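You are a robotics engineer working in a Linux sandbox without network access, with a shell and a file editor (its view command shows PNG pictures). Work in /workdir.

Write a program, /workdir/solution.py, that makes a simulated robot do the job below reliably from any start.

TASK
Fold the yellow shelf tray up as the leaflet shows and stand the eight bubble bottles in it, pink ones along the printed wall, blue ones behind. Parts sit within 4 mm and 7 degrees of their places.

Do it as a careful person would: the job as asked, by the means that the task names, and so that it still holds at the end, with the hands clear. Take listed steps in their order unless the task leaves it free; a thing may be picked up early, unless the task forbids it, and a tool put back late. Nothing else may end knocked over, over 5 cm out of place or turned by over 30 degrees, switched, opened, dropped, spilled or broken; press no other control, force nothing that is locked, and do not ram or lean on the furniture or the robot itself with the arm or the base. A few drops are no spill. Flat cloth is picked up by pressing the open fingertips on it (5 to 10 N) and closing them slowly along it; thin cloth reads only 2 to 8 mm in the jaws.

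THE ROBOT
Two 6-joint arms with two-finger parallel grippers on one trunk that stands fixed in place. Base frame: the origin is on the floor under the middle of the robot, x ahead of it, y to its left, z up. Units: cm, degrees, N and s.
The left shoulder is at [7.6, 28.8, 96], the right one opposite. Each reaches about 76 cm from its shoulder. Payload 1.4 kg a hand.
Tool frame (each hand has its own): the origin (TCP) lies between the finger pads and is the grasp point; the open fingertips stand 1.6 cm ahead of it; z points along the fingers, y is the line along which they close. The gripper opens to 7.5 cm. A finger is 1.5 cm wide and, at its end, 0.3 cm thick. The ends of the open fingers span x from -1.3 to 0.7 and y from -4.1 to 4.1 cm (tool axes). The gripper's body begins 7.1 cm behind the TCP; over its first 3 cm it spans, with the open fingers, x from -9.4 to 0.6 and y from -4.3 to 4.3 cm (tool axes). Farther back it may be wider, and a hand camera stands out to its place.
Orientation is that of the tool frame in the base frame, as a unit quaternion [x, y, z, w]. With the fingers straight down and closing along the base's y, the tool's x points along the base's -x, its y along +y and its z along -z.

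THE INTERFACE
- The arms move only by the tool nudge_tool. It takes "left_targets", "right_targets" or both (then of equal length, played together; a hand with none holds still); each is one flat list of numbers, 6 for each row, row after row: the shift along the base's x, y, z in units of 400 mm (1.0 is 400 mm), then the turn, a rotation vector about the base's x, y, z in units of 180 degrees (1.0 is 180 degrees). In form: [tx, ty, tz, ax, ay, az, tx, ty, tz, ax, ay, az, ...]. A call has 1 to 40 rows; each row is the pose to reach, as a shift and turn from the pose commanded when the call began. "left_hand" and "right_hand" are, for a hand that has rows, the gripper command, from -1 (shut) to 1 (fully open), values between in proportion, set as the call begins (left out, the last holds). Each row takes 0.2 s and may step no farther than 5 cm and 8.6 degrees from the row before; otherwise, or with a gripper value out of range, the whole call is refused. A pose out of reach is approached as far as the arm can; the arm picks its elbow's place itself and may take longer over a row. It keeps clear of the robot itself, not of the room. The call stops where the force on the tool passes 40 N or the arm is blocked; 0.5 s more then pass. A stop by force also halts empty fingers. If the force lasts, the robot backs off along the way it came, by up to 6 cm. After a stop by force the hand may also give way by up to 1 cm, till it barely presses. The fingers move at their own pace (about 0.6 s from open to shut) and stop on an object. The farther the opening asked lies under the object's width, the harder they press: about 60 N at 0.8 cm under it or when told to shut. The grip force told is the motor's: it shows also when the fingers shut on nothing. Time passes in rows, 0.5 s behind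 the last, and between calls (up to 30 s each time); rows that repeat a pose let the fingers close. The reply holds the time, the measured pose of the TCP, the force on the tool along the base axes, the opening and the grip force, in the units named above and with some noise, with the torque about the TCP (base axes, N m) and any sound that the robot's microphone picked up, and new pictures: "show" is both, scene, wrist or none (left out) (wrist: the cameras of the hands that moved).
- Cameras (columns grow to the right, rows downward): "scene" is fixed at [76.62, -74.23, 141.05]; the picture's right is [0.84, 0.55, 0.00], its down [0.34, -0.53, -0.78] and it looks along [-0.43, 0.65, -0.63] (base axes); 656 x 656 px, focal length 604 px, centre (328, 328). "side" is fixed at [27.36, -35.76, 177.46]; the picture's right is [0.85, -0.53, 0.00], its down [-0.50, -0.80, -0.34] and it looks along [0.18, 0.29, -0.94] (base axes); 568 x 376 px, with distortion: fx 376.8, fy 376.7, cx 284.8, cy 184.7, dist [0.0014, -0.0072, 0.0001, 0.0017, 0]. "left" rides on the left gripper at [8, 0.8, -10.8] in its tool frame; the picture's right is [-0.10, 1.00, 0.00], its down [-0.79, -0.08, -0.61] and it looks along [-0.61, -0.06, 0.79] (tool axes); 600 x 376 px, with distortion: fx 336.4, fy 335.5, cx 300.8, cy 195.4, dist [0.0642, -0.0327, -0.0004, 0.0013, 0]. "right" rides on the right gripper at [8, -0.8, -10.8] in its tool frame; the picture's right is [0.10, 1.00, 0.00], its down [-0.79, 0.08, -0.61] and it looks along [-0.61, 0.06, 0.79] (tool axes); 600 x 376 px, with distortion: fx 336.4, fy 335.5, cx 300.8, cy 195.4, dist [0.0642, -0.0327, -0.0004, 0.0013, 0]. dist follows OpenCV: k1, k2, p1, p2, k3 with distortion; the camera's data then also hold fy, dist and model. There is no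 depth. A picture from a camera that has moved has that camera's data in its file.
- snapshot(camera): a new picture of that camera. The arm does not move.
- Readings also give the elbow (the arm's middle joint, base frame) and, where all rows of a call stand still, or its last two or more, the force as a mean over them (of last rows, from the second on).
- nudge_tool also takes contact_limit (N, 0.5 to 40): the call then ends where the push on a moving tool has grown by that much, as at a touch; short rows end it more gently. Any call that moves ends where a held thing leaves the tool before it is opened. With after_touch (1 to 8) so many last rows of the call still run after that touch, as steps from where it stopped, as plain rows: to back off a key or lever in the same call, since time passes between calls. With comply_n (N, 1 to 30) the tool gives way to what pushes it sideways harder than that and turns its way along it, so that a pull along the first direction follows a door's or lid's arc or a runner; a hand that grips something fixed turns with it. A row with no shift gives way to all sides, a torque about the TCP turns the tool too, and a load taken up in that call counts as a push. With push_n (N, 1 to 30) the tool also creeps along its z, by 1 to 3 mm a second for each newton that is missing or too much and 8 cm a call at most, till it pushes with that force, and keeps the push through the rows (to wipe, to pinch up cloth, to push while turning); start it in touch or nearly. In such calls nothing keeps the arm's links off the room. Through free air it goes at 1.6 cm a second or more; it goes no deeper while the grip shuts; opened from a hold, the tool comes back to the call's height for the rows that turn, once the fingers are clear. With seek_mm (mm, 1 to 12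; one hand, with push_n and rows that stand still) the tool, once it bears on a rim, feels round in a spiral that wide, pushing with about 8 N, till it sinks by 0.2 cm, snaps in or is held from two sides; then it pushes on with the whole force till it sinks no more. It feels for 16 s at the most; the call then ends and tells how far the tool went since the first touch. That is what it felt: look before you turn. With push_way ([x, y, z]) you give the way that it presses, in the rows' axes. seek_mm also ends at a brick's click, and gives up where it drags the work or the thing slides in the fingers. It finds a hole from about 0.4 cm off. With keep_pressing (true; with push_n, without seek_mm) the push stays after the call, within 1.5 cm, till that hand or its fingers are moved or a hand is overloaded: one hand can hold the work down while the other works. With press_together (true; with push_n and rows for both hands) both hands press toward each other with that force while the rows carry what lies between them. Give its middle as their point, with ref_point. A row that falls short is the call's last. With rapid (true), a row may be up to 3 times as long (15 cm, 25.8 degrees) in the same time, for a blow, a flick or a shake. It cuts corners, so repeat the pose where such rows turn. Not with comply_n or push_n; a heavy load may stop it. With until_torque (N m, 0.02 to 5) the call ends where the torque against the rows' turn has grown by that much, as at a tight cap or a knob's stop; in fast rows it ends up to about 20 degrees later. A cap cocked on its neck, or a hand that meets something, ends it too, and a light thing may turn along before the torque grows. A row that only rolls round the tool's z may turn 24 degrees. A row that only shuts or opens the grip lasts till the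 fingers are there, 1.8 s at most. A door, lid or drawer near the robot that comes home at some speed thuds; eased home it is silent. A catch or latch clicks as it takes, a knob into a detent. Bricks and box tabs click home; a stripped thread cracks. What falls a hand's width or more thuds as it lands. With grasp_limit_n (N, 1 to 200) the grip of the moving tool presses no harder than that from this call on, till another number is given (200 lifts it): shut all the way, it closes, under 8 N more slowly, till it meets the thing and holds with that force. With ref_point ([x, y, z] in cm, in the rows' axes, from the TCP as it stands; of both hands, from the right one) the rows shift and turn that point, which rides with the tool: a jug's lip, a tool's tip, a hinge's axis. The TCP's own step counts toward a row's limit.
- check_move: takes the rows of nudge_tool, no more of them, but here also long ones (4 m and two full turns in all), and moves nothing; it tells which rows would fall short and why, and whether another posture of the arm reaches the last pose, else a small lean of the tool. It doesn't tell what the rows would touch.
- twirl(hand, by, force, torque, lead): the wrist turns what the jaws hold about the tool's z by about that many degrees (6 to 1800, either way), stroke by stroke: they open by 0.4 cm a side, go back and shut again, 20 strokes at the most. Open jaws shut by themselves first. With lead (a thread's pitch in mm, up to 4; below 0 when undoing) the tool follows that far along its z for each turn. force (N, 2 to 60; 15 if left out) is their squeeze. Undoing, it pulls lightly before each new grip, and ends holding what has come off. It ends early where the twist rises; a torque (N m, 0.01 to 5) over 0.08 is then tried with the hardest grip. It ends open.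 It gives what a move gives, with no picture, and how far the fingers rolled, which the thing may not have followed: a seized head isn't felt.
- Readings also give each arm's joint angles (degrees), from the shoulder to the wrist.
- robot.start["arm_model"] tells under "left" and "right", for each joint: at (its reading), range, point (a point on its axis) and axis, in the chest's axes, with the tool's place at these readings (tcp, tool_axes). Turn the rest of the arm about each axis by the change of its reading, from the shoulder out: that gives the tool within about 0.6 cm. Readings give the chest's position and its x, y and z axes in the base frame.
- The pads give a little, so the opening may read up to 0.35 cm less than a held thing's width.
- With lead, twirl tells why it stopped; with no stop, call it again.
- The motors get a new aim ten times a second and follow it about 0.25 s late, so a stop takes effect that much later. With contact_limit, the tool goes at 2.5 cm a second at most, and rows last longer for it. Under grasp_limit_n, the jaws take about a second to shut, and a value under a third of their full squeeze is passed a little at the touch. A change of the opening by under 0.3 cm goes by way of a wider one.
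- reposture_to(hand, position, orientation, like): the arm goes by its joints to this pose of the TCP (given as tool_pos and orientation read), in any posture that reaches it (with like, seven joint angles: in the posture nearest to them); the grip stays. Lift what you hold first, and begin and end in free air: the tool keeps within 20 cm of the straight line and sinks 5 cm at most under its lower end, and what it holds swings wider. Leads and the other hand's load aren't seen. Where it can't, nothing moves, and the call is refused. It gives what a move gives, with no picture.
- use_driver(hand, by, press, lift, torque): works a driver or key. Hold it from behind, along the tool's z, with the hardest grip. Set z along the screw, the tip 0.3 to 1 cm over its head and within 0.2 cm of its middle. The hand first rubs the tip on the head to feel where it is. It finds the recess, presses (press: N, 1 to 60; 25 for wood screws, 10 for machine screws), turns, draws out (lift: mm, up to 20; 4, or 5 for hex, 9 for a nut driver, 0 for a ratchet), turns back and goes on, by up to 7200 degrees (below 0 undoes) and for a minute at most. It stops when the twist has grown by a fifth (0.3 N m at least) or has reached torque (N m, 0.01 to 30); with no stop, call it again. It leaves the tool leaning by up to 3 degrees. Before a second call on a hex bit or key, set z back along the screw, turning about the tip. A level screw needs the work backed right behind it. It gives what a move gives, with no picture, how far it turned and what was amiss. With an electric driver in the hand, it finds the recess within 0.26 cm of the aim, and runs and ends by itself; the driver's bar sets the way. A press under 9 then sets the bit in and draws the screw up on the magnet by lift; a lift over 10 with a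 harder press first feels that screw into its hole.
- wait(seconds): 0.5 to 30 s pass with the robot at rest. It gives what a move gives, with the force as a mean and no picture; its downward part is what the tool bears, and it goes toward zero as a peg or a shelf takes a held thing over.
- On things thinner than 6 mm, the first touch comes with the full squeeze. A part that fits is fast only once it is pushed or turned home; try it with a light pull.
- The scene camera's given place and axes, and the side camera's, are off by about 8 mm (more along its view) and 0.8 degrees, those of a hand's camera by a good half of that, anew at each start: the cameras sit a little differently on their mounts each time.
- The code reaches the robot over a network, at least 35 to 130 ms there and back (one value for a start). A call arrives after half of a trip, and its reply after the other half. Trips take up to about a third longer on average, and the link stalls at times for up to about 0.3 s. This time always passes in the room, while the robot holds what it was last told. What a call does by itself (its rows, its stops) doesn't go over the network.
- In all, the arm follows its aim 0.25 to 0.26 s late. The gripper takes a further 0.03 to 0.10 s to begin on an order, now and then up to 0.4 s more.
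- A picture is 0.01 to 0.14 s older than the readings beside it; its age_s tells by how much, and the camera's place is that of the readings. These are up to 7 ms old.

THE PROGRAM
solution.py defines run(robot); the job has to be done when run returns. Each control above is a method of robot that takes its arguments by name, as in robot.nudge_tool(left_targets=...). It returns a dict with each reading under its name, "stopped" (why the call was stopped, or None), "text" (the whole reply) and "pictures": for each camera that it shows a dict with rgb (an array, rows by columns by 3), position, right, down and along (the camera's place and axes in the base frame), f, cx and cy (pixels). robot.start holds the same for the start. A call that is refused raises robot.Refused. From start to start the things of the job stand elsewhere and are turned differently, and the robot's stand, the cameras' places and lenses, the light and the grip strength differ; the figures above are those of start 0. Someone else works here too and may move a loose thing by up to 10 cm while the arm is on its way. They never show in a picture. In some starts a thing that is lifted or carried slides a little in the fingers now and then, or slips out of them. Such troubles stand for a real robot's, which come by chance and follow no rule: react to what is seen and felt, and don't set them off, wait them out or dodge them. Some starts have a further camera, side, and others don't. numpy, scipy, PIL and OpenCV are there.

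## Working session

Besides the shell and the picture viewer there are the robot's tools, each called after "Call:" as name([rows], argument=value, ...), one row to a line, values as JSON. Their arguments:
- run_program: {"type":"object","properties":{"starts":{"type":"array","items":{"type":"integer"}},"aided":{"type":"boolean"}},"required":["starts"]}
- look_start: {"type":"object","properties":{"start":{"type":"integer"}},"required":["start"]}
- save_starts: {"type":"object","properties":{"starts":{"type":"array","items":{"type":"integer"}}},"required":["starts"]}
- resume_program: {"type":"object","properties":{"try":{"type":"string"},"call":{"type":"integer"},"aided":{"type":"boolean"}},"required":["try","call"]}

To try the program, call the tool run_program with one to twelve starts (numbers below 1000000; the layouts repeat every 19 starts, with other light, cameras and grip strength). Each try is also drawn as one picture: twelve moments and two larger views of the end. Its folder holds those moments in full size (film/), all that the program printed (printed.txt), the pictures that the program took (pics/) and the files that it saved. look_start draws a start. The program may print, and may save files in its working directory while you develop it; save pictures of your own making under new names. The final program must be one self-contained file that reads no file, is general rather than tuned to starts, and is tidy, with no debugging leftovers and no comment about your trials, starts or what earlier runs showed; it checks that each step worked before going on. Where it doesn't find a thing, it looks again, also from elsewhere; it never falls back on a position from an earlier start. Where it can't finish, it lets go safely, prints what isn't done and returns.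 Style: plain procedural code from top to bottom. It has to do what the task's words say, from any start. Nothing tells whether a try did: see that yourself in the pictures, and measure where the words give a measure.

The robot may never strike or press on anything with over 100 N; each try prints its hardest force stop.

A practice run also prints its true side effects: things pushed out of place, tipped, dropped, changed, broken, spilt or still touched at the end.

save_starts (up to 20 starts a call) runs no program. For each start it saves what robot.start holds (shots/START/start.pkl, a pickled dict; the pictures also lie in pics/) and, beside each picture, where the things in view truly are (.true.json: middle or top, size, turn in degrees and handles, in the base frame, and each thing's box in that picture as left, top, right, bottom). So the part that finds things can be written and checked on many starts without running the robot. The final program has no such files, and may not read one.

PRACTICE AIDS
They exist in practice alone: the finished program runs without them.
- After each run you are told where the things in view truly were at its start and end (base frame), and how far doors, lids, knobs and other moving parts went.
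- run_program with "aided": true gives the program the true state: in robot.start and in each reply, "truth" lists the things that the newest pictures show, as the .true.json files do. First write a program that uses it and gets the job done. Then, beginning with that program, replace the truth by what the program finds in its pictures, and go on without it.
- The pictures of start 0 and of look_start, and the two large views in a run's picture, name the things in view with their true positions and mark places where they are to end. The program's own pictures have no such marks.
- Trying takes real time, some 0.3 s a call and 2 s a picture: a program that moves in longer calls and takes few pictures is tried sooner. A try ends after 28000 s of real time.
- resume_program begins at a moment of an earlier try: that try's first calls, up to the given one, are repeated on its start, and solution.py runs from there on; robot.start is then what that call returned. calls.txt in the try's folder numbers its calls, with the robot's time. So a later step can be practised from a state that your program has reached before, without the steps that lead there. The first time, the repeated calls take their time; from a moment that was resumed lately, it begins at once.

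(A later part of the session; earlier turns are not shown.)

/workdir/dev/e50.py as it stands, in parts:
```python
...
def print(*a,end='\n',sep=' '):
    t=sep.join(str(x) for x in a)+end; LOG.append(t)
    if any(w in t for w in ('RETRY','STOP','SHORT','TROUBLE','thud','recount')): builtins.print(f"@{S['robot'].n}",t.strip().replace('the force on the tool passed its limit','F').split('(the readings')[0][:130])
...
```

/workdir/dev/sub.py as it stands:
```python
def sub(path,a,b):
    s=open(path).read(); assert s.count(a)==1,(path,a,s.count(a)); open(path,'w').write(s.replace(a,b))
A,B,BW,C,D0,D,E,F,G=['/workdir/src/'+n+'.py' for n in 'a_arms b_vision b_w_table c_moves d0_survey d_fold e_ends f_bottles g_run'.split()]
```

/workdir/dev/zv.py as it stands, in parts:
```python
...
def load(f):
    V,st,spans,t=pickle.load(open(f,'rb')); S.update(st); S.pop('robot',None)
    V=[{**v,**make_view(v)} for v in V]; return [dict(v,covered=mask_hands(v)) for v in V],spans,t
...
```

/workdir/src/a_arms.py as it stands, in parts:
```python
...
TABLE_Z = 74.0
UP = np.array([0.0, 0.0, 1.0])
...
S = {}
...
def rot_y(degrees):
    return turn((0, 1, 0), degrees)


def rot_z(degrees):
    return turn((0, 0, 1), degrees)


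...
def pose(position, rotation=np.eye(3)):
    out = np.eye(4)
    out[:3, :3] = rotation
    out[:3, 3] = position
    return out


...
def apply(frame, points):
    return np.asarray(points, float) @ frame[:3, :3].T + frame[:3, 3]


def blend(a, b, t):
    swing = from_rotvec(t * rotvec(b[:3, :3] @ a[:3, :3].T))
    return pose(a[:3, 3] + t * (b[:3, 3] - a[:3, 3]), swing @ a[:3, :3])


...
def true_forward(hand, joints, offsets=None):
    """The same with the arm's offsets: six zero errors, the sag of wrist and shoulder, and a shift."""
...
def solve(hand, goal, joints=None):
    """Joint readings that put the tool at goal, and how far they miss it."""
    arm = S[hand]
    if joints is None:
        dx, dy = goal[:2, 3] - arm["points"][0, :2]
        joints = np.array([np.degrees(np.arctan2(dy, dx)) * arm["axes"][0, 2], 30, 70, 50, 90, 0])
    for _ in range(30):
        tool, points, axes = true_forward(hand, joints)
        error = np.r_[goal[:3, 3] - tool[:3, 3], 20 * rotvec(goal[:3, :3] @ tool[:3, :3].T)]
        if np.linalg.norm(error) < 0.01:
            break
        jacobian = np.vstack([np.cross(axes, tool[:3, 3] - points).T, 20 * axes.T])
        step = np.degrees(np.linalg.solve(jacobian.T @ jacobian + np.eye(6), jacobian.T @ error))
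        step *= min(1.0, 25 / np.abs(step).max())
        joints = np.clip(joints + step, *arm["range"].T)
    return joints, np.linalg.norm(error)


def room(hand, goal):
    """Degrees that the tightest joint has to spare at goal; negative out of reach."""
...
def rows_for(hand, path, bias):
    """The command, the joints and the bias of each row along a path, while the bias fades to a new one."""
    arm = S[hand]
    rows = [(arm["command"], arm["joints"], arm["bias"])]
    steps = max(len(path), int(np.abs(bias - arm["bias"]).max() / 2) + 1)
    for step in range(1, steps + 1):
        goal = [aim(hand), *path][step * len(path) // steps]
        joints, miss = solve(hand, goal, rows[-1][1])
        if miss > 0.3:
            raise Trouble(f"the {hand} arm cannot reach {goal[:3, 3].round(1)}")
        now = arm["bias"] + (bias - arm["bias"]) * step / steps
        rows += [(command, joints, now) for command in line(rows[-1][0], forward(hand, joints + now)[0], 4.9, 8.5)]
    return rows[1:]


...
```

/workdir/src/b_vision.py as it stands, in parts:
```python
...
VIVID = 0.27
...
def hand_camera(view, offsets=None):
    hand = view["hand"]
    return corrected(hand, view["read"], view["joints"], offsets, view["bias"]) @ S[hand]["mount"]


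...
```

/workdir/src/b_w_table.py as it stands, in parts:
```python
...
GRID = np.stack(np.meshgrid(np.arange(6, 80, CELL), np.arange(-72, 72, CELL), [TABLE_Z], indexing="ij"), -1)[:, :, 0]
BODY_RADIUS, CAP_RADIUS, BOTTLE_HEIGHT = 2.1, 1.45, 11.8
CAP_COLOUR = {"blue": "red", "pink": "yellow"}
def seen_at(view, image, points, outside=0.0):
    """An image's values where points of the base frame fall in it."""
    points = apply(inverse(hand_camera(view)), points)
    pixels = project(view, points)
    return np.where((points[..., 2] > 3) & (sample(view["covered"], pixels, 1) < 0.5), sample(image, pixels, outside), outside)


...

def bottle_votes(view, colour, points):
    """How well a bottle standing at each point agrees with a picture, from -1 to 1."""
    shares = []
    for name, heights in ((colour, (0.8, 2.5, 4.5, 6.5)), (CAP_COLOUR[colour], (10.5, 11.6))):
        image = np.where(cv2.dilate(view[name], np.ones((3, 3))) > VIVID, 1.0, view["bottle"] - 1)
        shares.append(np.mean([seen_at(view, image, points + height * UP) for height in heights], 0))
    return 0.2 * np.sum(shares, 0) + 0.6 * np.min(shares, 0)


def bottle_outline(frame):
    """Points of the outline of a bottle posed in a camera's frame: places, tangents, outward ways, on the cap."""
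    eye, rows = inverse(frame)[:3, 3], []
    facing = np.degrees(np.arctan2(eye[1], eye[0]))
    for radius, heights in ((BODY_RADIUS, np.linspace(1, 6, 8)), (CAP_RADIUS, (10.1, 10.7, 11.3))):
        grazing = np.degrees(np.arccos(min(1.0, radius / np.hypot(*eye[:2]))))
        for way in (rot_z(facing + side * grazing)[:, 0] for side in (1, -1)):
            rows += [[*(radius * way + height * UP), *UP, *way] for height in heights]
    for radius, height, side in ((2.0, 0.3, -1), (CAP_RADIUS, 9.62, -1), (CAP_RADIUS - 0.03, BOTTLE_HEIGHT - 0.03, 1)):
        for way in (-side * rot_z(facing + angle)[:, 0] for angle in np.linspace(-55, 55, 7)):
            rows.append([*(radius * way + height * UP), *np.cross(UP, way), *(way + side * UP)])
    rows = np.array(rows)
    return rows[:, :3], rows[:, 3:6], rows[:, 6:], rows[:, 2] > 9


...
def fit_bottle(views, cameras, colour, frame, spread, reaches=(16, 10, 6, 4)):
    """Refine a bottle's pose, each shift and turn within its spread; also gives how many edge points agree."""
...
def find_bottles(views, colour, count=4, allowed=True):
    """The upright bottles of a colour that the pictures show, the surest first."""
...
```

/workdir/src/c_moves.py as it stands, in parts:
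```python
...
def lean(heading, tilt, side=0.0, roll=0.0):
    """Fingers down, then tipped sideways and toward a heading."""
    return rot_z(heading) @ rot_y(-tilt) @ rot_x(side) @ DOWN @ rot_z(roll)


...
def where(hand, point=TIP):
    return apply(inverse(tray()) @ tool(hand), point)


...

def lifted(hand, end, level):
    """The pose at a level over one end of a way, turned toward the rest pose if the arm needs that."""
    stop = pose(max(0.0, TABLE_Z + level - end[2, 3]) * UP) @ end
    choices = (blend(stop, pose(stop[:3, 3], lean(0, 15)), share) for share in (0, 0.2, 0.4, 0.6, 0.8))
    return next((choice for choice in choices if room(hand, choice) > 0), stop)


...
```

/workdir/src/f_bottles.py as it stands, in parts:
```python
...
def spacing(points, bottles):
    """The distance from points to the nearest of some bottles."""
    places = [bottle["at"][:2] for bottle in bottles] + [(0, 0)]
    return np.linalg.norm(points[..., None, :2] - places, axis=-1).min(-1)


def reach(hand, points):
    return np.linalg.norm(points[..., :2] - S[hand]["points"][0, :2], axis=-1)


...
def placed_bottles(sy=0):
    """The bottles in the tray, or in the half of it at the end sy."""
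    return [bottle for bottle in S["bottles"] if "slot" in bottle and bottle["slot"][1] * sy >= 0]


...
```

Call:
run_program(starts=[24,26,27,29,30,31], aided=true)

```text
start 24: the program ran to its end; ended at 1801 s after 1070 calls; force stops 0; side effects: none; picture: runs/125_start24/film.png
truly, at the start (base frame, cm): yellow shelf tray middle [31.8, 4.7, 74.1], turned -99.0 degrees; small bubble bottle middle [20.5, 18.7, 79.9], turned 11.0 degrees; small bubble bottle middle [27.7, -31.1, 79.9], turned 19.0 degrees; small bubble bottle middle [42.5, 30.4, 79.9], turned 26.0 degrees; small bubble bottle middle [22.9, -41.5, 79.9], turned 67.0 degrees; small bubble bottle middle [35.6, -28.0, 79.9], turned -17.0 degrees; small bubble bottle middle [28.9, 32.7, 79.9], turned -12.0 degrees; small bubble bottle middle [50.2, -37.7, 79.9], turned 52.0 degrees; small bubble bottle middle [47.6, 39.1, 79.9], turned 43.0 degrees; yellow shelf tray left outer wall middle [33.8, 17.6, 74.1], turned to 0.0 degrees (shut 90.0, open 0.0); yellow shelf tray left front ear middle [26.0, 18.3, 74.1], turned to -0.0 degrees (shut 90.0, open 0.0); yellow shelf tray left wall top middle [34.2, 20.3, 74.1], turned to -0.0 degrees (shut 90.0, open 0.0); yellow shelf tray left inner wall middle [34.6, 23.0, 74.1], turned to -0.0 degrees (shut 90.0, open 0.0); yellow shelf tray front wall middle [24.0, 5.9, 74.1], turned to -0.0 degrees (shut 90.0, open 0.0); yellow shelf tray left back ear middle [41.4, 16.0, 74.1], turned to 0.0 degrees (shut 90.0, open 0.0); yellow shelf tray back wall middle [39.6, 3.5, 74.1], turned to -0.0 degrees (shut 90.0, open 0.0)
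truly, at the end (base frame, cm): yellow shelf tray middle [40.0, 2.0, 74.1], turned -90.0 degrees; small bubble bottle middle [42.7, 9.2, 80.2], turned 10.0 degrees; small bubble bottle middle [42.5, -0.4, 80.2], turned 29.0 degrees; small bubble bottle middle [42.7, 4.6, 80.2], turned 24.0 degrees; small bubble bottle middle [42.5, -5.2, 80.2], turned 83.0 degrees; small bubble bottle middle [37.6, -0.5, 80.2], turned -20.0 degrees; small bubble bottle middle [37.7, 4.5, 80.2], turned -20.0 degrees; small bubble bottle middle [37.5, -5.3, 80.2], turned 63.0 degrees; small bubble bottle middle [37.5, 9.2, 80.2], turned 30.0 degrees; yellow shelf tray left wall top middle [40.0, 12.3, 79.0], turned to 92.1 degrees (shut 90.0, open 0.0); yellow shelf tray left front ear middle [36.8, 12.2, 76.5], turned to 89.4 degrees (shut 90.0, open 0.0); yellow shelf tray left outer wall middle [40.0, 12.6, 76.6], turned to 89.4 degrees (shut 90.0, open 0.0); yellow shelf tray left inner wall middle [40.0, 11.9, 76.6], turned to 87.1 degrees (shut 90.0, open 0.0); yellow shelf tray left back ear middle [43.2, 12.3, 76.6], turned to 89.4 degrees (shut 90.0, open 0.0); yellow shelf tray right wall top middle [40.0, -8.2, 79.0], turned to 90.5 degrees (shut 90.0, open 0.0); yellow shelf tray right front ear middle [36.8, -8.2, 76.5], turned to 89.4 degrees (shut 90.0, open 0.0)
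truly, parts that move: yellow shelf tray left outer wall turns from 90 (shut) to 0 (open) degrees: 0 at the start, 0 to 90.6 on the way, 89.4 at the end; yellow shelf tray left front ear turns from 90 (shut) to 0 (open) degrees: -0 at the start, -4.9 to 151 on the way, 89.4 at the end; yellow shelf tray left wall top turns from 90 (shut) to 0 (open) degrees: -0 at the start, -0 to 98.7 on the way, 92.1 at the end; yellow shelf tray left inner wall turns from 90 (shut) to 0 (open) degrees: -0 at the start, -0 to 108.1 on the way, 87.1 at the end; yellow shelf tray front wall turns from 90 (shut) to 0 (open) degrees: -0 at the start, -0 to 143.8 on the way, 88 at the end; yellow shelf tray left back ear turns from 90 (shut) to 0 (open) degrees: 0 at the start, -5.4 to 143.8 on the way, 89.4 at the end; yellow shelf tray back wall turns from 90 (shut) to 0 (open) degrees: -0 at the start, -0 to 143.9 on the way, 86.1 at the end; yellow shelf tray right inner wall turns from 90 (shut) to 0 (open) degrees: -0 at the start, -0 to 108.3 on the way, 88.6 at the end

start 26: the program ran to its end; ended at 1694 s after 1016 calls; force stops 0; side effects: none; picture: runs/125_start26/film.png
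truly, at the start (base frame, cm): yellow shelf tray middle [37.9, 13.0, 74.1], turned -66.0 degrees; small bubble bottle middle [26.8, 35.5, 79.9], turned 19.0 degrees; small bubble bottle middle [32.6, -17.4, 79.9], turned -2.0 degrees; small bubble bottle middle [34.9, 52.3, 79.9], turned 23.0 degrees; small bubble bottle middle [28.8, -27.5, 79.9], turned 76.0 degrees; small bubble bottle middle [45.3, -17.2, 79.9], turned -61.0 degrees; small bubble bottle middle [29.7, 42.5, 79.9], turned -13.0 degrees; small bubble bottle middle [49.4, -33.4, 79.9], turned 26.0 degrees; small bubble bottle middle [46.8, 42.5, 79.9], turned -63.0 degrees; yellow shelf tray left outer wall middle [32.6, 24.8, 74.1], turned to 0.0 degrees (shut 90.0, open 0.0); yellow shelf tray left wall top middle [31.5, 27.4, 74.1], turned to -0.0 degrees (shut 90.0, open 0.0); yellow shelf tray left inner wall middle [30.3, 29.9, 74.1], turned to -0.0 degrees (shut 90.0, open 0.0); yellow shelf tray left front ear middle [25.7, 21.3, 74.1], turned to -0.0 degrees (shut 90.0, open 0.0); yellow shelf tray left back ear middle [39.9, 27.6, 74.1], turned to 0.0 degrees (shut 90.0, open 0.0); yellow shelf tray front wall middle [30.6, 9.8, 74.1], turned to -0.0 degrees (shut 90.0, open 0.0); yellow shelf tray back wall middle [45.1, 16.2, 74.1], turned to -0.0 degrees (shut 90.0, open 0.0)
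truly, at the end (base frame, cm): yellow shelf tray middle [40.8, 1.9, 74.1], turned -90.0 degrees; small bubble bottle middle [43.6, 4.3, 80.2], turned 7.0 degrees; small bubble bottle middle [43.5, -0.5, 80.2], turned -25.0 degrees; small bubble bottle middle [43.3, 9.0, 80.2], turned -15.0 degrees; small bubble bottle middle [43.3, -5.4, 80.2], turned 71.0 degrees; small bubble bottle middle [38.3, -5.3, 80.2], turned -78.0 degrees; small bubble bottle middle [38.4, 9.0, 80.2], turned -41.0 degrees; small bubble bottle middle [38.5, -0.6, 80.2], turned 33.0 degrees; small bubble bottle middle [38.5, 4.2, 80.2], turned -81.0 degrees; yellow shelf tray left wall top middle [40.8, 12.1, 79.0], turned to 92.8 degrees (shut 90.0, open 0.0); yellow shelf tray left front ear middle [37.6, 12.1, 76.5], turned to 89.4 degrees (shut 90.0, open 0.0); yellow shelf tray left outer wall middle [40.8, 12.4, 76.6], turned to 89.4 degrees (shut 90.0, open 0.0); yellow shelf tray left inner wall middle [40.8, 11.7, 76.6], turned to 86.4 degrees (shut 90.0, open 0.0); yellow shelf tray right wall top middle [40.8, -8.4, 79.0], turned to 92.1 degrees (shut 90.0, open 0.0); yellow shelf tray right front ear middle [37.6, -8.3, 76.5], turned to 89.4 degrees (shut 90.0, open 0.0); yellow shelf tray left back ear middle [44.0, 12.1, 76.6], turned to 89.4 degrees (shut 90.0, open 0.0)
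truly, parts that move: yellow shelf tray left outer wall turns from 90 (shut) to 0 (open) degrees: 0 at the start, 0 to 90.5 on the way, 89.4 at the end; yellow shelf tray left wall top turns from 90 (shut) to 0 (open) degrees: -0 at the start, -0 to 97.9 on the way, 92.8 at the end; yellow shelf tray left inner wall turns from 90 (shut) to 0 (open) degrees: -0 at the start, -0 to 109.9 on the way, 86.4 at the end; yellow shelf tray left front ear turns from 90 (shut) to 0 (open) degrees: -0 at the start, -16.2 to 150.6 on the way, 89.4 at the end; yellow shelf tray left back ear turns from 90 (shut) to 0 (open) degrees: 0 at the start, -24.9 to 146.6 on the way, 89.4 at the end; yellow shelf tray front wall turns from 90 (shut) to 0 (open) degrees: -0 at the start, -0 to 143.9 on the way, 88.4 at the end; yellow shelf tray back wall turns from 90 (shut) to 0 (open) degrees: -0 at the start, -0 to 147.1 on the way, 86.6 at the end; yellow shelf tray right front ear turns from 90 (shut) to 0 (open) degrees: 0 at the start, -4.8 to 147 on the way, 89.4 at the end

start 27: the program ran to its end; ended at 1382 s after 841 calls; force stops 0; side effects: none; picture: runs/125_start27/film.png
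truly, at the start (base frame, cm): yellow shelf tray middle [46.4, 6.6, 74.1], turned -59.0 degrees; small bubble bottle middle [33.0, 31.6, 79.9], turned 6.0 degrees; small bubble bottle middle [31.6, -22.3, 79.9], turned -3.0 degrees; small bubble bottle middle [38.5, 44.4, 79.9], turned 45.0 degrees; small bubble bottle middle [39.1, -37.4, 79.9], turned 22.0 degrees; small bubble bottle middle [50.3, -22.1, 79.9], turned -1.0 degrees; small bubble bottle middle [55.3, 23.5, 79.9], turned 30.0 degrees; small bubble bottle middle [48.8, -37.5, 79.9], turned 111.0 degrees; small bubble bottle middle [46.1, 32.1, 79.9], turned -146.0 degrees; yellow shelf tray right front ear middle [46.3, -8.2, 74.1], turned to 0.0 degrees (shut 90.0, open 0.0); yellow shelf tray left front ear middle [33.2, 13.3, 74.1], turned to -0.0 degrees (shut 90.0, open 0.0); yellow shelf tray left wall top middle [38.1, 20.1, 74.1], turned to -0.0 degrees (shut 90.0, open 0.0); yellow shelf tray left outer wall middle [39.6, 17.7, 74.1], turned to 0.0 degrees (shut 90.0, open 0.0); yellow shelf tray left inner wall middle [36.7, 22.4, 74.1], turned to -0.0 degrees (shut 90.0, open 0.0); yellow shelf tray front wall middle [39.6, 2.5, 74.1], turned to -0.0 degrees (shut 90.0, open 0.0); yellow shelf tray right outer wall middle [53.1, -4.5, 74.1], turned to 0.0 degrees (shut 90.0, open 0.0)
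truly, at the end (base frame, cm): yellow shelf tray middle [41.0, 1.8, 74.1], turned -90.0 degrees; small bubble bottle middle [43.8, 4.1, 80.2], turned 1.0 degrees; small bubble bottle middle [43.7, -0.6, 80.2], turned -19.0 degrees; small bubble bottle middle [34.3, 23.2, 76.1], turned 119.0 degrees; small bubble bottle middle [43.2, -12.5, 79.9], turned -59.0 degrees; small bubble bottle middle [56.3, -35.2, 79.9], turned -17.0 degrees; small bubble bottle middle [57.8, 34.8, 79.9], turned 43.0 degrees; small bubble bottle middle [48.8, -37.5, 79.9], turned 111.0 degrees; small bubble bottle middle [50.4, 35.2, 79.9], turned -142.0 degrees; yellow shelf tray left wall top middle [40.9, 12.1, 79.0], turned to 92.8 degrees (shut 90.0, open 0.0); yellow shelf tray left outer wall middle [40.9, 12.4, 76.6], turned to 89.4 degrees (shut 90.0, open 0.0); yellow shelf tray left inner wall middle [40.9, 11.7, 76.6], turned to 86.3 degrees (shut 90.0, open 0.0); yellow shelf tray left back ear middle [44.2, 12.1, 76.6], turned to 89.4 degrees (shut 90.0, open 0.0); yellow shelf tray right wall top middle [41.0, -8.4, 79.0], turned to 89.5 degrees (shut 90.0, open 0.0); yellow shelf tray right front ear middle [37.9, -8.4, 76.5], turned to 89.4 degrees (shut 90.0, open 0.0); yellow shelf tray right outer wall middle [41.0, -8.7, 76.6], turned to 89.4 degrees (shut 90.0, open 0.0)
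truly, parts that move: yellow shelf tray right front ear turns from 90 (shut) to 0 (open) degrees: 0 at the start, -6.2 to 152.2 on the way, 89.4 at the end; yellow shelf tray left front ear turns from 90 (shut) to 0 (open) degrees: -0 at the start, -17.4 to 149.4 on the way, 89.4 at the end; yellow shelf tray left wall top turns from 90 (shut) to 0 (open) degrees: -0 at the start, -0 to 98.4 on the way, 92.8 at the end; yellow shelf tray left outer wall turns from 90 (shut) to 0 (open) degrees: 0 at the start, 0 to 90.5 on the way, 89.4 at the end; yellow shelf tray left inner wall turns from 90 (shut) to 0 (open) degrees: -0 at the start, -0 to 109.6 on the way, 86.3 at the end; yellow shelf tray front wall turns from 90 (shut) to 0 (open) degrees: -0 at the start, -0 to 144.3 on the way, 88.1 at the end; yellow shelf tray right outer wall turns from 90 (shut) to 0 (open) degrees: 0 at the start, 0 to 90.5 on the way, 89.4 at the end; yellow shelf tray left back ear turns from 90 (shut) to 0 (open) degrees: 0 at the start, -23.8 to 140.8 on the way, 89.4 at the end
@638 RETRY fill_next () stopped in row 16 (left hand): the held thing left the tool; the commanded pose is now the measured one
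@666 recount [('blue', array([ 39.19, -37.37])), ('pink', array([50.45, 35.3 ])), ('pink', array([ 48.94, -37.37])), ('pink', array([57
@681 RETRY fill_next () the right arm cannot reach [42.9 -0.6 98.7]
@705 recount [('blue', array([ 43.23, -12.2 ])), ('pink', array([ 48.86, -37.32])), ('pink', array([50.45, 35.33])), ('pink', array([ 5
@720 RETRY fill_next () the right arm cannot reach [42.9 -0.6 98.7]
@744 recount [('blue', array([ 43.29, -12.34])), ('pink', array([ 48.88, -37.38])), ('pink', array([50.47, 35.33])), ('pink', array([57
@759 RETRY fill_next () the right arm cannot reach [42.8  1.3 98.6]
@783 recount [('blue', array([ 43.3 , -12.39])), ('pink', array([ 48.87, -37.39])), ('pink', array([50.46, 35.27])), ('pink', array([ 5
@798 RETRY fill_next () the right arm cannot reach [43.  -0.6 98.7]
@822 recount [('blue', array([ 43.42, -12.29])), ('pink', array([ 48.88, -37.39])), ('pink', array([50.47, 35.38])), ('pink', array([57
@837 RETRY fill_next () the right arm cannot reach [42.8  1.3 98.6]
@837 TROUBLE the right arm cannot reach [42.8  1.3 98.6]

start 29: the program ran to its end; ended at 269 s after 210 calls; force stops 0; side effects: none; picture: runs/125_start29/film.png
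truly, at the start (base frame, cm): yellow shelf tray middle [49.1, 4.1, 74.1], turned -86.0 degrees; small bubble bottle middle [36.8, 25.4, 79.9], turned 18.0 degrees; small bubble bottle middle [41.9, -31.2, 79.9], turned 53.0 degrees; small bubble bottle middle [38.8, 34.8, 79.9], turned 44.0 degrees; small bubble bottle middle [36.4, -41.8, 79.9], turned -65.0 degrees; small bubble bottle middle [52.5, -32.3, 79.9], turned -9.0 degrees; small bubble bottle middle [55.2, 22.7, 79.9], turned 23.0 degrees; small bubble bottle middle [56.1, -44.7, 79.9], turned -21.0 degrees; small bubble bottle middle [61.7, 42.1, 79.9], turned -4.0 degrees; yellow shelf tray left front ear middle [40.4, 16.1, 74.1], turned to -0.0 degrees (shut 90.0, open 0.0); yellow shelf tray front wall middle [41.2, 3.5, 74.1], turned to -0.0 degrees (shut 90.0, open 0.0); yellow shelf tray left outer wall middle [48.1, 17.1, 74.1], turned to 0.0 degrees (shut 90.0, open 0.0); yellow shelf tray left wall top middle [47.9, 19.9, 74.1], turned to -0.0 degrees (shut 90.0, open 0.0); yellow shelf tray left inner wall middle [47.7, 22.6, 74.1], turned to -0.0 degrees (shut 90.0, open 0.0); yellow shelf tray right front ear middle [42.3, -9.0, 74.1], turned to 0.0 degrees (shut 90.0, open 0.0); yellow shelf tray left back ear middle [55.9, 17.2, 74.1], turned to 0.0 degrees (shut 90.0, open 0.0)
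truly, at the end (base frame, cm): yellow shelf tray middle [49.1, 4.1, 74.1], turned -86.0 degrees; small bubble bottle middle [46.8, 34.1, 79.9], turned 33.0 degrees; small bubble bottle middle [42.4, -35.5, 79.9], turned 47.0 degrees; small bubble bottle middle [38.8, 34.8, 79.9], turned 44.0 degrees; small bubble bottle middle [36.4, -41.8, 79.9], turned -65.0 degrees; small bubble bottle middle [53.1, -35.5, 79.9], turned -13.0 degrees; small bubble bottle middle [55.9, 34.2, 79.9], turned 36.0 degrees; small bubble bottle middle [56.1, -44.7, 79.9], turned -21.0 degrees; small bubble bottle middle [61.7, 42.1, 79.9], turned -4.0 degrees; yellow shelf tray left front ear middle [40.4, 16.1, 74.1], turned to -0.0 degrees (shut 90.0, open 0.0); yellow shelf tray left inner wall middle [47.7, 22.6, 74.1], turned to -0.0 degrees (shut 90.0, open 0.0); yellow shelf tray left wall top middle [47.9, 19.9, 74.1], turned to -0.0 degrees (shut 90.0, open 0.0); yellow shelf tray left outer wall middle [48.1, 17.1, 74.1], turned to 0.0 degrees (shut 90.0, open 0.0); yellow shelf tray right front ear middle [42.3, -9.0, 74.1], turned to 0.0 degrees (shut 90.0, open 0.0); yellow shelf tray right inner wall middle [50.5, -14.3, 74.1], turned to -0.0 degrees (shut 90.0, open 0.0); yellow shelf tray left back ear middle [55.9, 17.2, 74.1], turned to 0.0 degrees (shut 90.0, open 0.0)
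truly, parts that move: yellow shelf tray left front ear turns from 90 (shut) to 0 (open) degrees: -0 at the start, -0 to -0 on the way, -0 at the end; yellow shelf tray front wall turns from 90 (shut) to 0 (open) degrees: -0 at the start, -0 to -0 on the way, -0 at the end; yellow shelf tray left outer wall turns from 90 (shut) to 0 (open) degrees: 0 at the start, 0 to 0 on the way, 0 at the end; yellow shelf tray left wall top turns from 90 (shut) to 0 (open) degrees: -0 at the start, -0 to -0 on the way, -0 at the end; yellow shelf tray left inner wall turns from 90 (shut) to 0 (open) degrees: -0 at the start, -0 to -0 on the way, -0 at the end; yellow shelf tray right front ear turns from 90 (shut) to 0 (open) degrees: 0 at the start, 0 to 0 on the way, 0 at the end; yellow shelf tray left back ear turns from 90 (shut) to 0 (open) degrees: 0 at the start, 0 to 0 on the way, 0 at the end; yellow shelf tray right inner wall turns from 90 (shut) to 0 (open) degrees: -0 at the start, -0 to -0 on the way, -0 at the end
@132 RETRY begin_walls () the right arm cannot reach [49.2  4.1 90. ]
@147 RETRY begin_walls () the right arm cannot reach [49.2  4.  90. ]
@162 RETRY begin_walls () the right arm cannot reach [49.2  4.  90. ]
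@177 RETRY begin_walls () the right arm cannot reach [49.2  4.  90. ]
@192 RETRY begin_walls () the right arm cannot reach [49.2  4.  90. ]
@207 RETRY begin_walls () the right arm cannot reach [49.2  4.  90. ]
@207 TROUBLE the right arm cannot reach [49.2  4.  90. ]

start 30: the program ran to its end; ended at 1559 s after 941 calls; force stops 2, the hardest at 40 N; side effects: none; picture: runs/125_start30/film.png
truly, at the start (base frame, cm): yellow shelf tray middle [43.7, -1.5, 74.1], turned -105.0 degrees; small bubble bottle middle [32.7, 19.4, 79.9], turned 21.0 degrees; small bubble bottle middle [32.0, -34.3, 79.9], turned -4.0 degrees; small bubble bottle middle [31.1, 29.7, 79.9], turned 30.0 degrees; small bubble bottle middle [37.9, -46.6, 79.9], turned 53.0 degrees; small bubble bottle middle [57.1, -29.0, 79.9], turned -21.0 degrees; small bubble bottle middle [41.6, 21.9, 79.9], turned 159.0 degrees; small bubble bottle middle [57.2, -39.9, 79.9], turned -14.0 degrees; small bubble bottle middle [44.8, 28.5, 79.9], turned 1.0 degrees; yellow shelf tray front wall middle [36.1, 0.5, 74.1], turned to -0.0 degrees (shut 90.0, open 0.0); yellow shelf tray left front ear middle [39.4, 12.6, 74.1], turned to -0.0 degrees (shut 90.0, open 0.0); yellow shelf tray left outer wall middle [47.0, 11.1, 74.1], turned to 0.0 degrees (shut 90.0, open 0.0); yellow shelf tray left wall top middle [47.7, 13.8, 74.1], turned to -0.0 degrees (shut 90.0, open 0.0); yellow shelf tray left inner wall middle [48.4, 16.4, 74.1], turned to -0.0 degrees (shut 90.0, open 0.0); yellow shelf tray right front ear middle [33.0, -11.7, 74.1], turned to 0.0 degrees (shut 90.0, open 0.0); yellow shelf tray back wall middle [51.4, -3.5, 74.1], turned to -0.0 degrees (shut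 90.0, open 0.0)
truly, at the end (base frame, cm): yellow shelf tray middle [41.2, 2.0, 74.1], turned -89.0 degrees; small bubble bottle middle [43.7, 9.2, 80.2], turned 43.0 degrees; small bubble bottle middle [44.0, -0.4, 80.2], turned 8.0 degrees; small bubble bottle middle [43.8, 4.5, 80.2], turned 28.0 degrees; small bubble bottle middle [43.9, -5.1, 80.2], turned 83.0 degrees; small bubble bottle middle [38.8, -0.5, 80.2], turned -20.0 degrees; small bubble bottle middle [38.6, 9.3, 80.2], turned 172.0 degrees; small bubble bottle middle [38.8, -5.3, 80.2], turned -1.0 degrees; small bubble bottle middle [38.7, 4.4, 80.2], turned 3.0 degrees; yellow shelf tray left wall top middle [41.1, 12.2, 79.0], turned to 93.2 degrees (shut 90.0, open 0.0); yellow shelf tray left outer wall middle [41.1, 12.6, 76.6], turned to 89.4 degrees (shut 90.0, open 0.0); yellow shelf tray left inner wall middle [41.1, 11.8, 76.6], turned to 86.0 degrees (shut 90.0, open 0.0); yellow shelf tray right wall top middle [41.4, -8.2, 79.0], turned to 91.6 degrees (shut 90.0, open 0.0); yellow shelf tray left back ear middle [44.3, 12.3, 76.6], turned to 89.4 degrees (shut 90.0, open 0.0); yellow shelf tray right front ear middle [38.2, -8.3, 76.5], turned to 89.4 degrees (shut 90.0, open 0.0); yellow shelf tray right outer wall middle [41.4, -8.6, 76.6], turned to 89.4 degrees (shut 90.0, open 0.0)
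truly, parts that move: yellow shelf tray front wall turns from 90 (shut) to 0 (open) degrees: -0 at the start, -0 to 144.9 on the way, 89.1 at the end; yellow shelf tray left front ear turns from 90 (shut) to 0 (open) degrees: -0 at the start, -7.5 to 147.9 on the way, 89.4 at the end; yellow shelf tray left outer wall turns from 90 (shut) to 0 (open) degrees: 0 at the start, 0 to 90.5 on the way, 89.4 at the end; yellow shelf tray left wall top turns from 90 (shut) to 0 (open) degrees: -0 at the start, -0 to 98.5 on the way, 93.2 at the end; yellow shelf tray left inner wall turns from 90 (shut) to 0 (open) degrees: -0 at the start, -0 to 109.2 on the way, 86 at the end; yellow shelf tray right front ear turns from 90 (shut) to 0 (open) degrees: 0 at the start, -18.9 to 151.1 on the way, 89.4 at the end; yellow shelf tray back wall turns from 90 (shut) to 0 (open) degrees: -0 at the start, -0 to 146.4 on the way, 86.1 at the end; yellow shelf tray right inner wall turns from 90 (shut) to 0 (open) degrees: -0 at the start, -0.1 to 111.5 on the way, 87.6 at the end
@269 STOP call 269 stopped in row 10 (left hand): F at 40 N 
@269 RETRY raise_wall ('right', 1) stopped in row 10 (left hand): F at 40 N 
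@295 STOP call 295 stopped in row 4 (left hand): F at 40 N 
@295 RETRY raise_wall ('right', 1) stopped in row 4 (left hand): F at 40 N

start 31: the program ran to its end; ended at 1460 s after 872 calls; force stops 0; side effects: none; picture: runs/125_start31/film.png
truly, at the start (base frame, cm): yellow shelf tray middle [41.3, 5.9, 74.1], turned -96.0 degrees; small bubble bottle middle [30.9, 36.8, 79.9], turned -14.0 degrees; small bubble bottle middle [32.9, -22.4, 79.9], turned -9.0 degrees; small bubble bottle middle [32.3, 43.9, 79.9], turned 5.0 degrees; small bubble bottle middle [36.4, -37.4, 79.9], turned 78.0 degrees; small bubble bottle middle [43.8, -26.0, 79.9], turned 88.0 degrees; small bubble bottle middle [38.5, 32.4, 79.9], turned 24.0 degrees; small bubble bottle middle [57.7, -31.5, 79.9], turned -5.0 degrees; small bubble bottle middle [56.7, 45.2, 79.9], turned 160.0 degrees; yellow shelf tray left front ear middle [35.0, 19.3, 74.1], turned to -0.0 degrees (shut 90.0, open 0.0); yellow shelf tray left outer wall middle [42.8, 18.9, 74.1], turned to 0.0 degrees (shut 90.0, open 0.0); yellow shelf tray left wall top middle [43.1, 21.6, 74.1], turned to -0.0 degrees (shut 90.0, open 0.0); yellow shelf tray left inner wall middle [43.4, 24.3, 74.1], turned to -0.0 degrees (shut 90.0, open 0.0); yellow shelf tray front wall middle [33.4, 6.8, 74.1], turned to -0.0 degrees (shut 90.0, open 0.0); yellow shelf tray left back ear middle [50.4, 17.5, 74.1], turned to 0.0 degrees (shut 90.0, open 0.0); yellow shelf tray right front ear middle [32.2, -5.7, 74.1], turned to 0.0 degrees (shut 90.0, open 0.0)
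truly, at the end (base frame, cm): yellow shelf tray middle [41.0, 1.4, 74.1], turned -91.0 degrees; small bubble bottle middle [43.7, 3.9, 80.2], turned -31.0 degrees; small bubble bottle middle [43.6, -5.8, 80.2], turned -25.0 degrees; small bubble bottle middle [43.7, 8.6, 80.2], turned -28.0 degrees; small bubble bottle middle [43.7, -1.0, 80.2], turned 91.0 degrees; small bubble bottle middle [38.4, -1.1, 80.2], turned 83.0 degrees; small bubble bottle middle [38.5, 4.0, 80.2], turned 18.0 degrees; small bubble bottle middle [38.4, -5.6, 80.2], turned -2.0 degrees; small bubble bottle middle [38.5, 8.5, 80.2], turned 139.0 degrees; yellow shelf tray left wall top middle [41.1, 11.6, 79.1], turned to 88.3 degrees (shut 90.0, open 0.0); yellow shelf tray left front ear middle [37.9, 11.7, 76.5], turned to 89.4 degrees (shut 90.0, open 0.0); yellow shelf tray left outer wall middle [41.1, 12.0, 76.6], turned to 89.4 degrees (shut 90.0, open 0.0); yellow shelf tray left inner wall middle [41.1, 11.2, 76.7], turned to 90.9 degrees (shut 90.0, open 0.0); yellow shelf tray left back ear middle [44.4, 11.6, 76.6], turned to 89.4 degrees (shut 90.0, open 0.0); yellow shelf tray right wall top middle [40.9, -8.8, 79.0], turned to 92.2 degrees (shut 90.0, open 0.0); yellow shelf tray right front ear middle [37.7, -8.8, 76.5], turned to 89.4 degrees (shut 90.0, open 0.0)
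truly, parts that move: yellow shelf tray left front ear turns from 90 (shut) to 0 (open) degrees: -0 at the start, -6.5 to 154 on the way, 89.4 at the end; yellow shelf tray left outer wall turns from 90 (shut) to 0 (open) degrees: 0 at the start, 0 to 90.5 on the way, 89.4 at the end; yellow shelf tray left wall top turns from 90 (shut) to 0 (open) degrees: -0 at the start, -0 to 98.6 on the way, 88.3 at the end; yellow shelf tray left inner wall turns from 90 (shut) to 0 (open) degrees: -0 at the start, -0 to 106.7 on the way, 90.9 at the end; yellow shelf tray front wall turns from 90 (shut) to 0 (open) degrees: -0 at the start, -0 to 144.4 on the way, 88 at the end; yellow shelf tray left back ear turns from 90 (shut) to 0 (open) degrees: 0 at the start, -10 to 144.3 on the way, 89.4 at the end; yellow shelf tray right front ear turns from 90 (shut) to 0 (open) degrees: 0 at the start, -17.8 to 147.5 on the way, 89.4 at the end; yellow shelf tray right inner wall turns from 90 (shut) to 0 (open) degrees: -0 at the start, -0 to 107.5 on the way, 87 at the end
```

```bash
cd /workdir; grep -v '^$' runs/125_start27/log.txt | grep -B4 -A3 "held thing left" | cut -c1-300; sed -n 630,645p runs/125_start27/calls.txt | tr '\n' ';'; grep -c "left-tool" runs/12[245]_*/log.txt | tr '\n' ' '; grep -h -o "in jaws [0-9]* [0-9]* \[[^]]*\] \[[^]]*\]" runs/12[245]_*/log.txt | awk '{gsub(/[][]/," "); if ($7>0.2||$7<-0.2||$8>2||$8<-2||$9>2||$9<-2) print}'
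```

```text
bring blue [ 31.5 -35. ] [ 32. -34.] [ 43.26 -12.25] 1.2 15 gap 2.86 31 [-0.05 -0.04  0.64] in jaws 32 34 [-0.03  0.02  0.02] [-0.06  0.12] down [-0.06 -0.    0.06]
 slots 0.72 [41.03  2.1   0.61] 65 [ 0.15 -0.03] [0.15 0.  ]; 
 slots 0.67 [40.96  1.71  0.08] 75 [ 0.18 -0.04] [ 0.25 -0.1 ]; 
bring blue [38.64 44.75] [40. 36.] [43.03 16.17] 1.2 15 gap 2.86 25 [-0.14  0.08  0.59]
  left-tool call 638 stopped in row 16 (left hand): the held thing left the tool; [1.0, -0.3, -0.4] [-0.5, -0.2, 0.5]
RETRY fill_next () stopped in row 16 (left hand): the held thing left the tool; the commanded pose is now the measured one
recount [('blue', array([ 39.19, -37.37])), ('pink', array([50.45, 35.3 ])), ('pink', array([ 48.94, -37.37])), ('pink', array([57.35, 34.69])), ('pink', array([ 56.35, -34.88]))]
 slots 0.67 [40.96  2.16  0.7 ] 68 [ 0.15 -0.05] [0.15 0.  ]; 
bring blue [ 39.19 -37.37] [ 42. -20.] [ 43.22 -12.27] 1.2 15 gap 2.87 33 [-0.1  -0.03  0.61] in jaws 33 34 [0.   0.04 0.02] [ 0.04 -0.02]
630 1044.0 s nudge_tool;631 1045.0 s nudge_tool;632 1046.6 s nudge_tool;633 1047.5 s nudge_tool;634 1048.5 s nudge_tool;635 1050.5 s nudge_tool;636 1051.3 s nudge_tool;637 1052.2 s nudge_tool;638 1056.0 s nudge_tool;639 1057.5 s nudge_tool;640 1058.9 s nudge_tool;641 1059.7 s nudge_tool;642 1060.5 s reposture_to;643 1061.6 s nudge_tool;644 1062.8 s nudge_tool;645 1063.6 s reposture_to;runs/122_start0/log.txt:0 runs/122_start1/log.txt:0 runs/122_start2/log.txt:1 runs/122_start3/log.txt:0 runs/124_start23/log.txt:0 runs/124_start24/log.txt:0 runs/124_start25/log.txt:1 runs/124_start26/log.txt:0 runs/124_start27/log.txt:0 runs/124_start28/log.txt:0 runs/125_start24/log.txt:0 runs/125_start26/log.txt:0 runs/125_start27/log.txt:1 runs/125_start29/log.txt:0 runs/125_start30/log.txt:2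 runs/125_start31/log.txt:1 in jaws 22 32  -0.   -0.12 -0.78   -0.67 -0.42 
in jaws 4 35  -0.12 -1.33 -0.64   -6.51 -0.37 
in jaws 22 31  -0.37  0.19 -0.68   0.66 1.03 
in jaws 10 23  -1.38 -0.29 -0.95   0.24 2.7  
in jaws 10 26  -1.42  0.61 -1.11   3.49 6.96 
in jaws 8 31  -1.56  1.17 -0.73   5.36 2.22 
in jaws 23 33  -0.11  0.15 -0.74   0.35 0.07 
in jaws 18 35  -0.92  0.5  -0.87   2.62 2.97 
```

```bash
cd /workdir; cat > dev/zr.py <<'E'
__name__='x'; exec(open('/workdir/dev/zb.py').read())
V,_,t=load(sys.argv[1])
ims=[v['rgb'][...,::-1] for v in V]
idx=[int(i) for i in sys.argv[2].split(',')]
cv2.imwrite('pics/a.png',np.vstack([np.hstack([ims[i] for i in idx[k:k+2]]) for k in range(0,len(idx),2)]))
E
python3 dev/zr.py runs/125_start27/recount_666.pkl 0,1,2,3
```

```text
(no output)
```

View /workdir/pics/a.png

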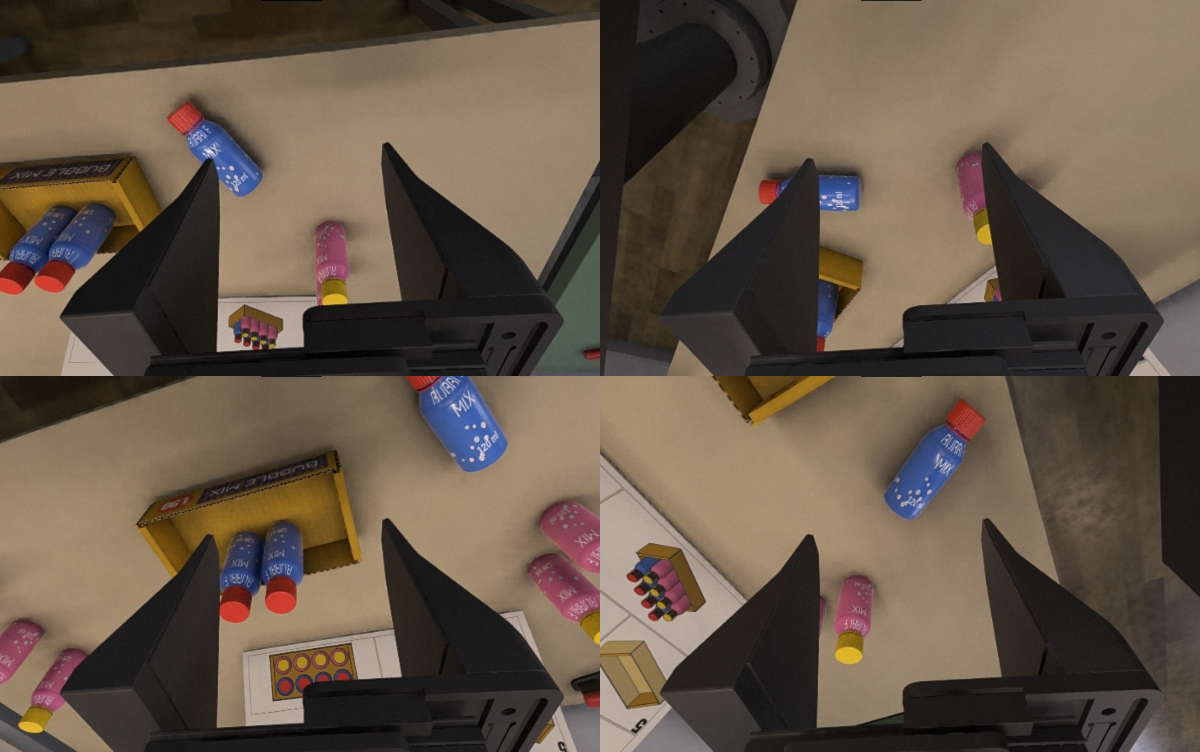

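```bash
cd /workdir; python3 - <<'X'
exec(open('dev/sub.py').read())
# reach: safe joint limits, waypoints that give way
sub(A,'''        joints = np.array([np.degrees(np.arctan2(dy, dx)) * arm["axes"][0, 2], 30, 70, 50, 90, 0])
''','''        joints = np.array([np.degrees(np.arctan2(dy, dx)) * arm["axes"][0, 2], 30, 70, 50, 90, 0])
    low, high = arm["range"][:, 0] + [1, 1, 9, 1, 1, 1], arm["range"][:, 1] - 1
''')
sub(A,'''        step = np.degrees(np.linalg.solve(jacobian.T @ jacobian + np.eye(6), jacobian.T @ error))
        step *= min(1.0, 25 / np.abs(step).max())
        joints = np.clip(joints + step, *arm["range"].T)
''','''        jacobian *= np.where(jacobian.T @ error > 0, joints < high, joints > low)
        step = np.degrees(np.linalg.solve(jacobian.T @ jacobian + np.eye(6), jacobian.T @ error))
        joints = np.clip(joints + step * 25 / max(25, np.abs(step).max()), low, high)
''')
sub(A,'''        if miss > 0.3:
''','''        if miss > (0.3 if step == steps else 8):
''')
sub(A,'''    """The command, the joints and the bias of each row along a path, while the bias fades to a new one."""
''','''    """The command, the joints and the bias of each row along a path, while the bias fades to a new one.

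    On the way the arm may fall short of a pose; the last one it has to reach.
    """
''')
sub(C,'''def lifted(hand, end, level):
    """The pose at a level over one end of a way, turned toward the rest pose if the arm needs that."""
    stop = pose(max(0.0, TABLE_Z + level - end[2, 3]) * UP) @ end
    choices = (blend(stop, pose(stop[:3, 3], lean(0, 15)), share) for share in (0, 0.2, 0.4, 0.6, 0.8))
    return next((choice for choice in choices if room(hand, choice) > 0), stop)
''','''def lifted(hand, end, level):
    """The nearest reachable pose at a level over one end of a way."""
    stop = pose(max(0.0, TABLE_Z + level - end[2, 3]) * UP) @ end
    return true_forward(hand, solve(hand, stop)[0])[0]
''')
# bottles along any axis
sub(BW,'''def bottle_votes(view, colour, points):
    """How well a bottle standing at each point agrees with a picture, from -1 to 1."""
''','''def bottle_votes(view, colour, points, axis=UP):
    """How well a bottle with its base at each point agrees with a picture, from -1 to 1."""
''')
sub(BW,"points + height * UP) for height in heights], 0))","points + height * axis) for height in heights], 0))")
sub(BW,'''    for radius, height, side in ((2.0, 0.3, -1), (CAP_RADIUS, 9.62, -1), (CAP_RADIUS - 0.03, BOTTLE_HEIGHT - 0.03, 1)):
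        for way in (-side * rot_z(facing + angle)[:, 0] for angle in np.linspace(-55, 55, 7)):
            rows.append([*(radius * way + height * UP), *np.cross(UP, way), *(way + side * UP)])
''','''    for radius, height, end in ((2.0, 0.3, -1), (CAP_RADIUS, 9.62, -1), (CAP_RADIUS - 0.03, BOTTLE_HEIGHT - 0.03, 1)):
        side = 1 if (height - eye[2]) * end > 0 else -1
        for way in (side * rot_z(facing + angle)[:, 0] for angle in np.linspace(-55, 55, 7)):
            rows.append([*(radius * way + height * UP), *np.cross(UP, way), *(way + end * UP)])
''')
s=open(BW).read()
s+='''

def find_fallen(views, colour, allowed):
    """The pose of a bottle of a colour that lies or leans somewhere, if the pictures show one."""
    best = (0.5, None)
    for slope in (90, 70, 55, 40, 25):
        height = BODY_RADIUS * np.sin(np.radians(slope)) + 4 * np.cos(np.radians(slope))
        middles = GRID[allowed] + height * UP
        middles = middles[sum(seen_at(view, np.sign(view[colour] - VIVID), middles) for view in views) > 0]
        for heading in range(0, 360, 12) if len(middles) else ():
            axes = rot_z(heading) @ rot_y(slope)
            bases = middles - 4 * axes[:, 2]
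            votes = sum(bottle_votes(view, colour, bases, axes[:, 2]) for view in views)
            if votes.max() > best[0]:
                best = (votes.max(), pose(bases[votes > votes.max() - 0.05].mean(0), axes))
    if best[1] is None:
        return None
    spread = np.array([1.5, 1.5, 1.0, 0.2, 0.2, 0.2])
    frame, agreeing = fit_bottle(views, [hand_camera(view) for view in views], colour, best[1], spread)
    print(' fallen', best[0], agreeing, apply(frame, 5.9 * UP), frame[:3, 2])
    return frame if agreeing >= 20 else None
'''
open(BW,'w').write(s)
X
cat > dev/zf.py <<'E'
__name__='x'; exec(open('/workdir/dev/zb.py').read())
import time
for f in sys.argv[1:]:
    V,_,t=load(f); placed=placed_bottles(); S['bottles']=placed; free=spacing(GRID,placed)>3.5
    for c in CAP_COLOUR: S['bottles']=S['bottles']+find_bottles(V,c,4-sum(b['colour']==c for b in placed),free)
    print(f,len(S['bottles']))
    for c in CAP_COLOUR:
        t0=time.time(); fr=find_fallen(V,c,spacing(GRID,S['bottles'])>3.5); print(c,fr is not None,round(time.time()-t0,1))
    print([(b['centre'],b['tilt'],b['yaw']) for b in t or [] if 'bottle' in b['name'] and b['tilt']>5])
E
python3 dev/zf.py runs/125_start27/recount_666.pkl runs/125_start27/recount_822.pkl runs/124_start24/recount_163.pkl
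```

```text
runs/125_start27/recount_666.pkl 7
 fallen 3.8160586 163 [34.49 23.34 75.86] [-0.87 -0.49 -0.  ]
blue True 5.2
 fallen 2.2651882 140 [50.49 35.3  79.58] [ 0.   -0.01  1.  ]
pink True 5.0
[([34.3, 23.2, 76.1], 90, 119.0)]
runs/125_start27/recount_822.pkl 7
 fallen 3.6960807 158 [34.47 23.34 75.76] [-0.87 -0.5  -0.02]
blue True 4.7
 fallen 2.2916327 137 [50.56 35.41 79.41] [ 0.   -0.03  1.  ]
pink True 4.6
[([34.3, 23.2, 76.1], 90, 119.0)]
runs/124_start24/recount_163.pkl 8
 fallen 1.6 67 [ 21.75 -42.42  79.89] [0.08 0.19 0.98]
blue True 5.0
 fallen 2.2997763 59 [55.02  6.69 77.88] [-0.77 -0.49  0.4 ]
pink True 5.0
[]
```

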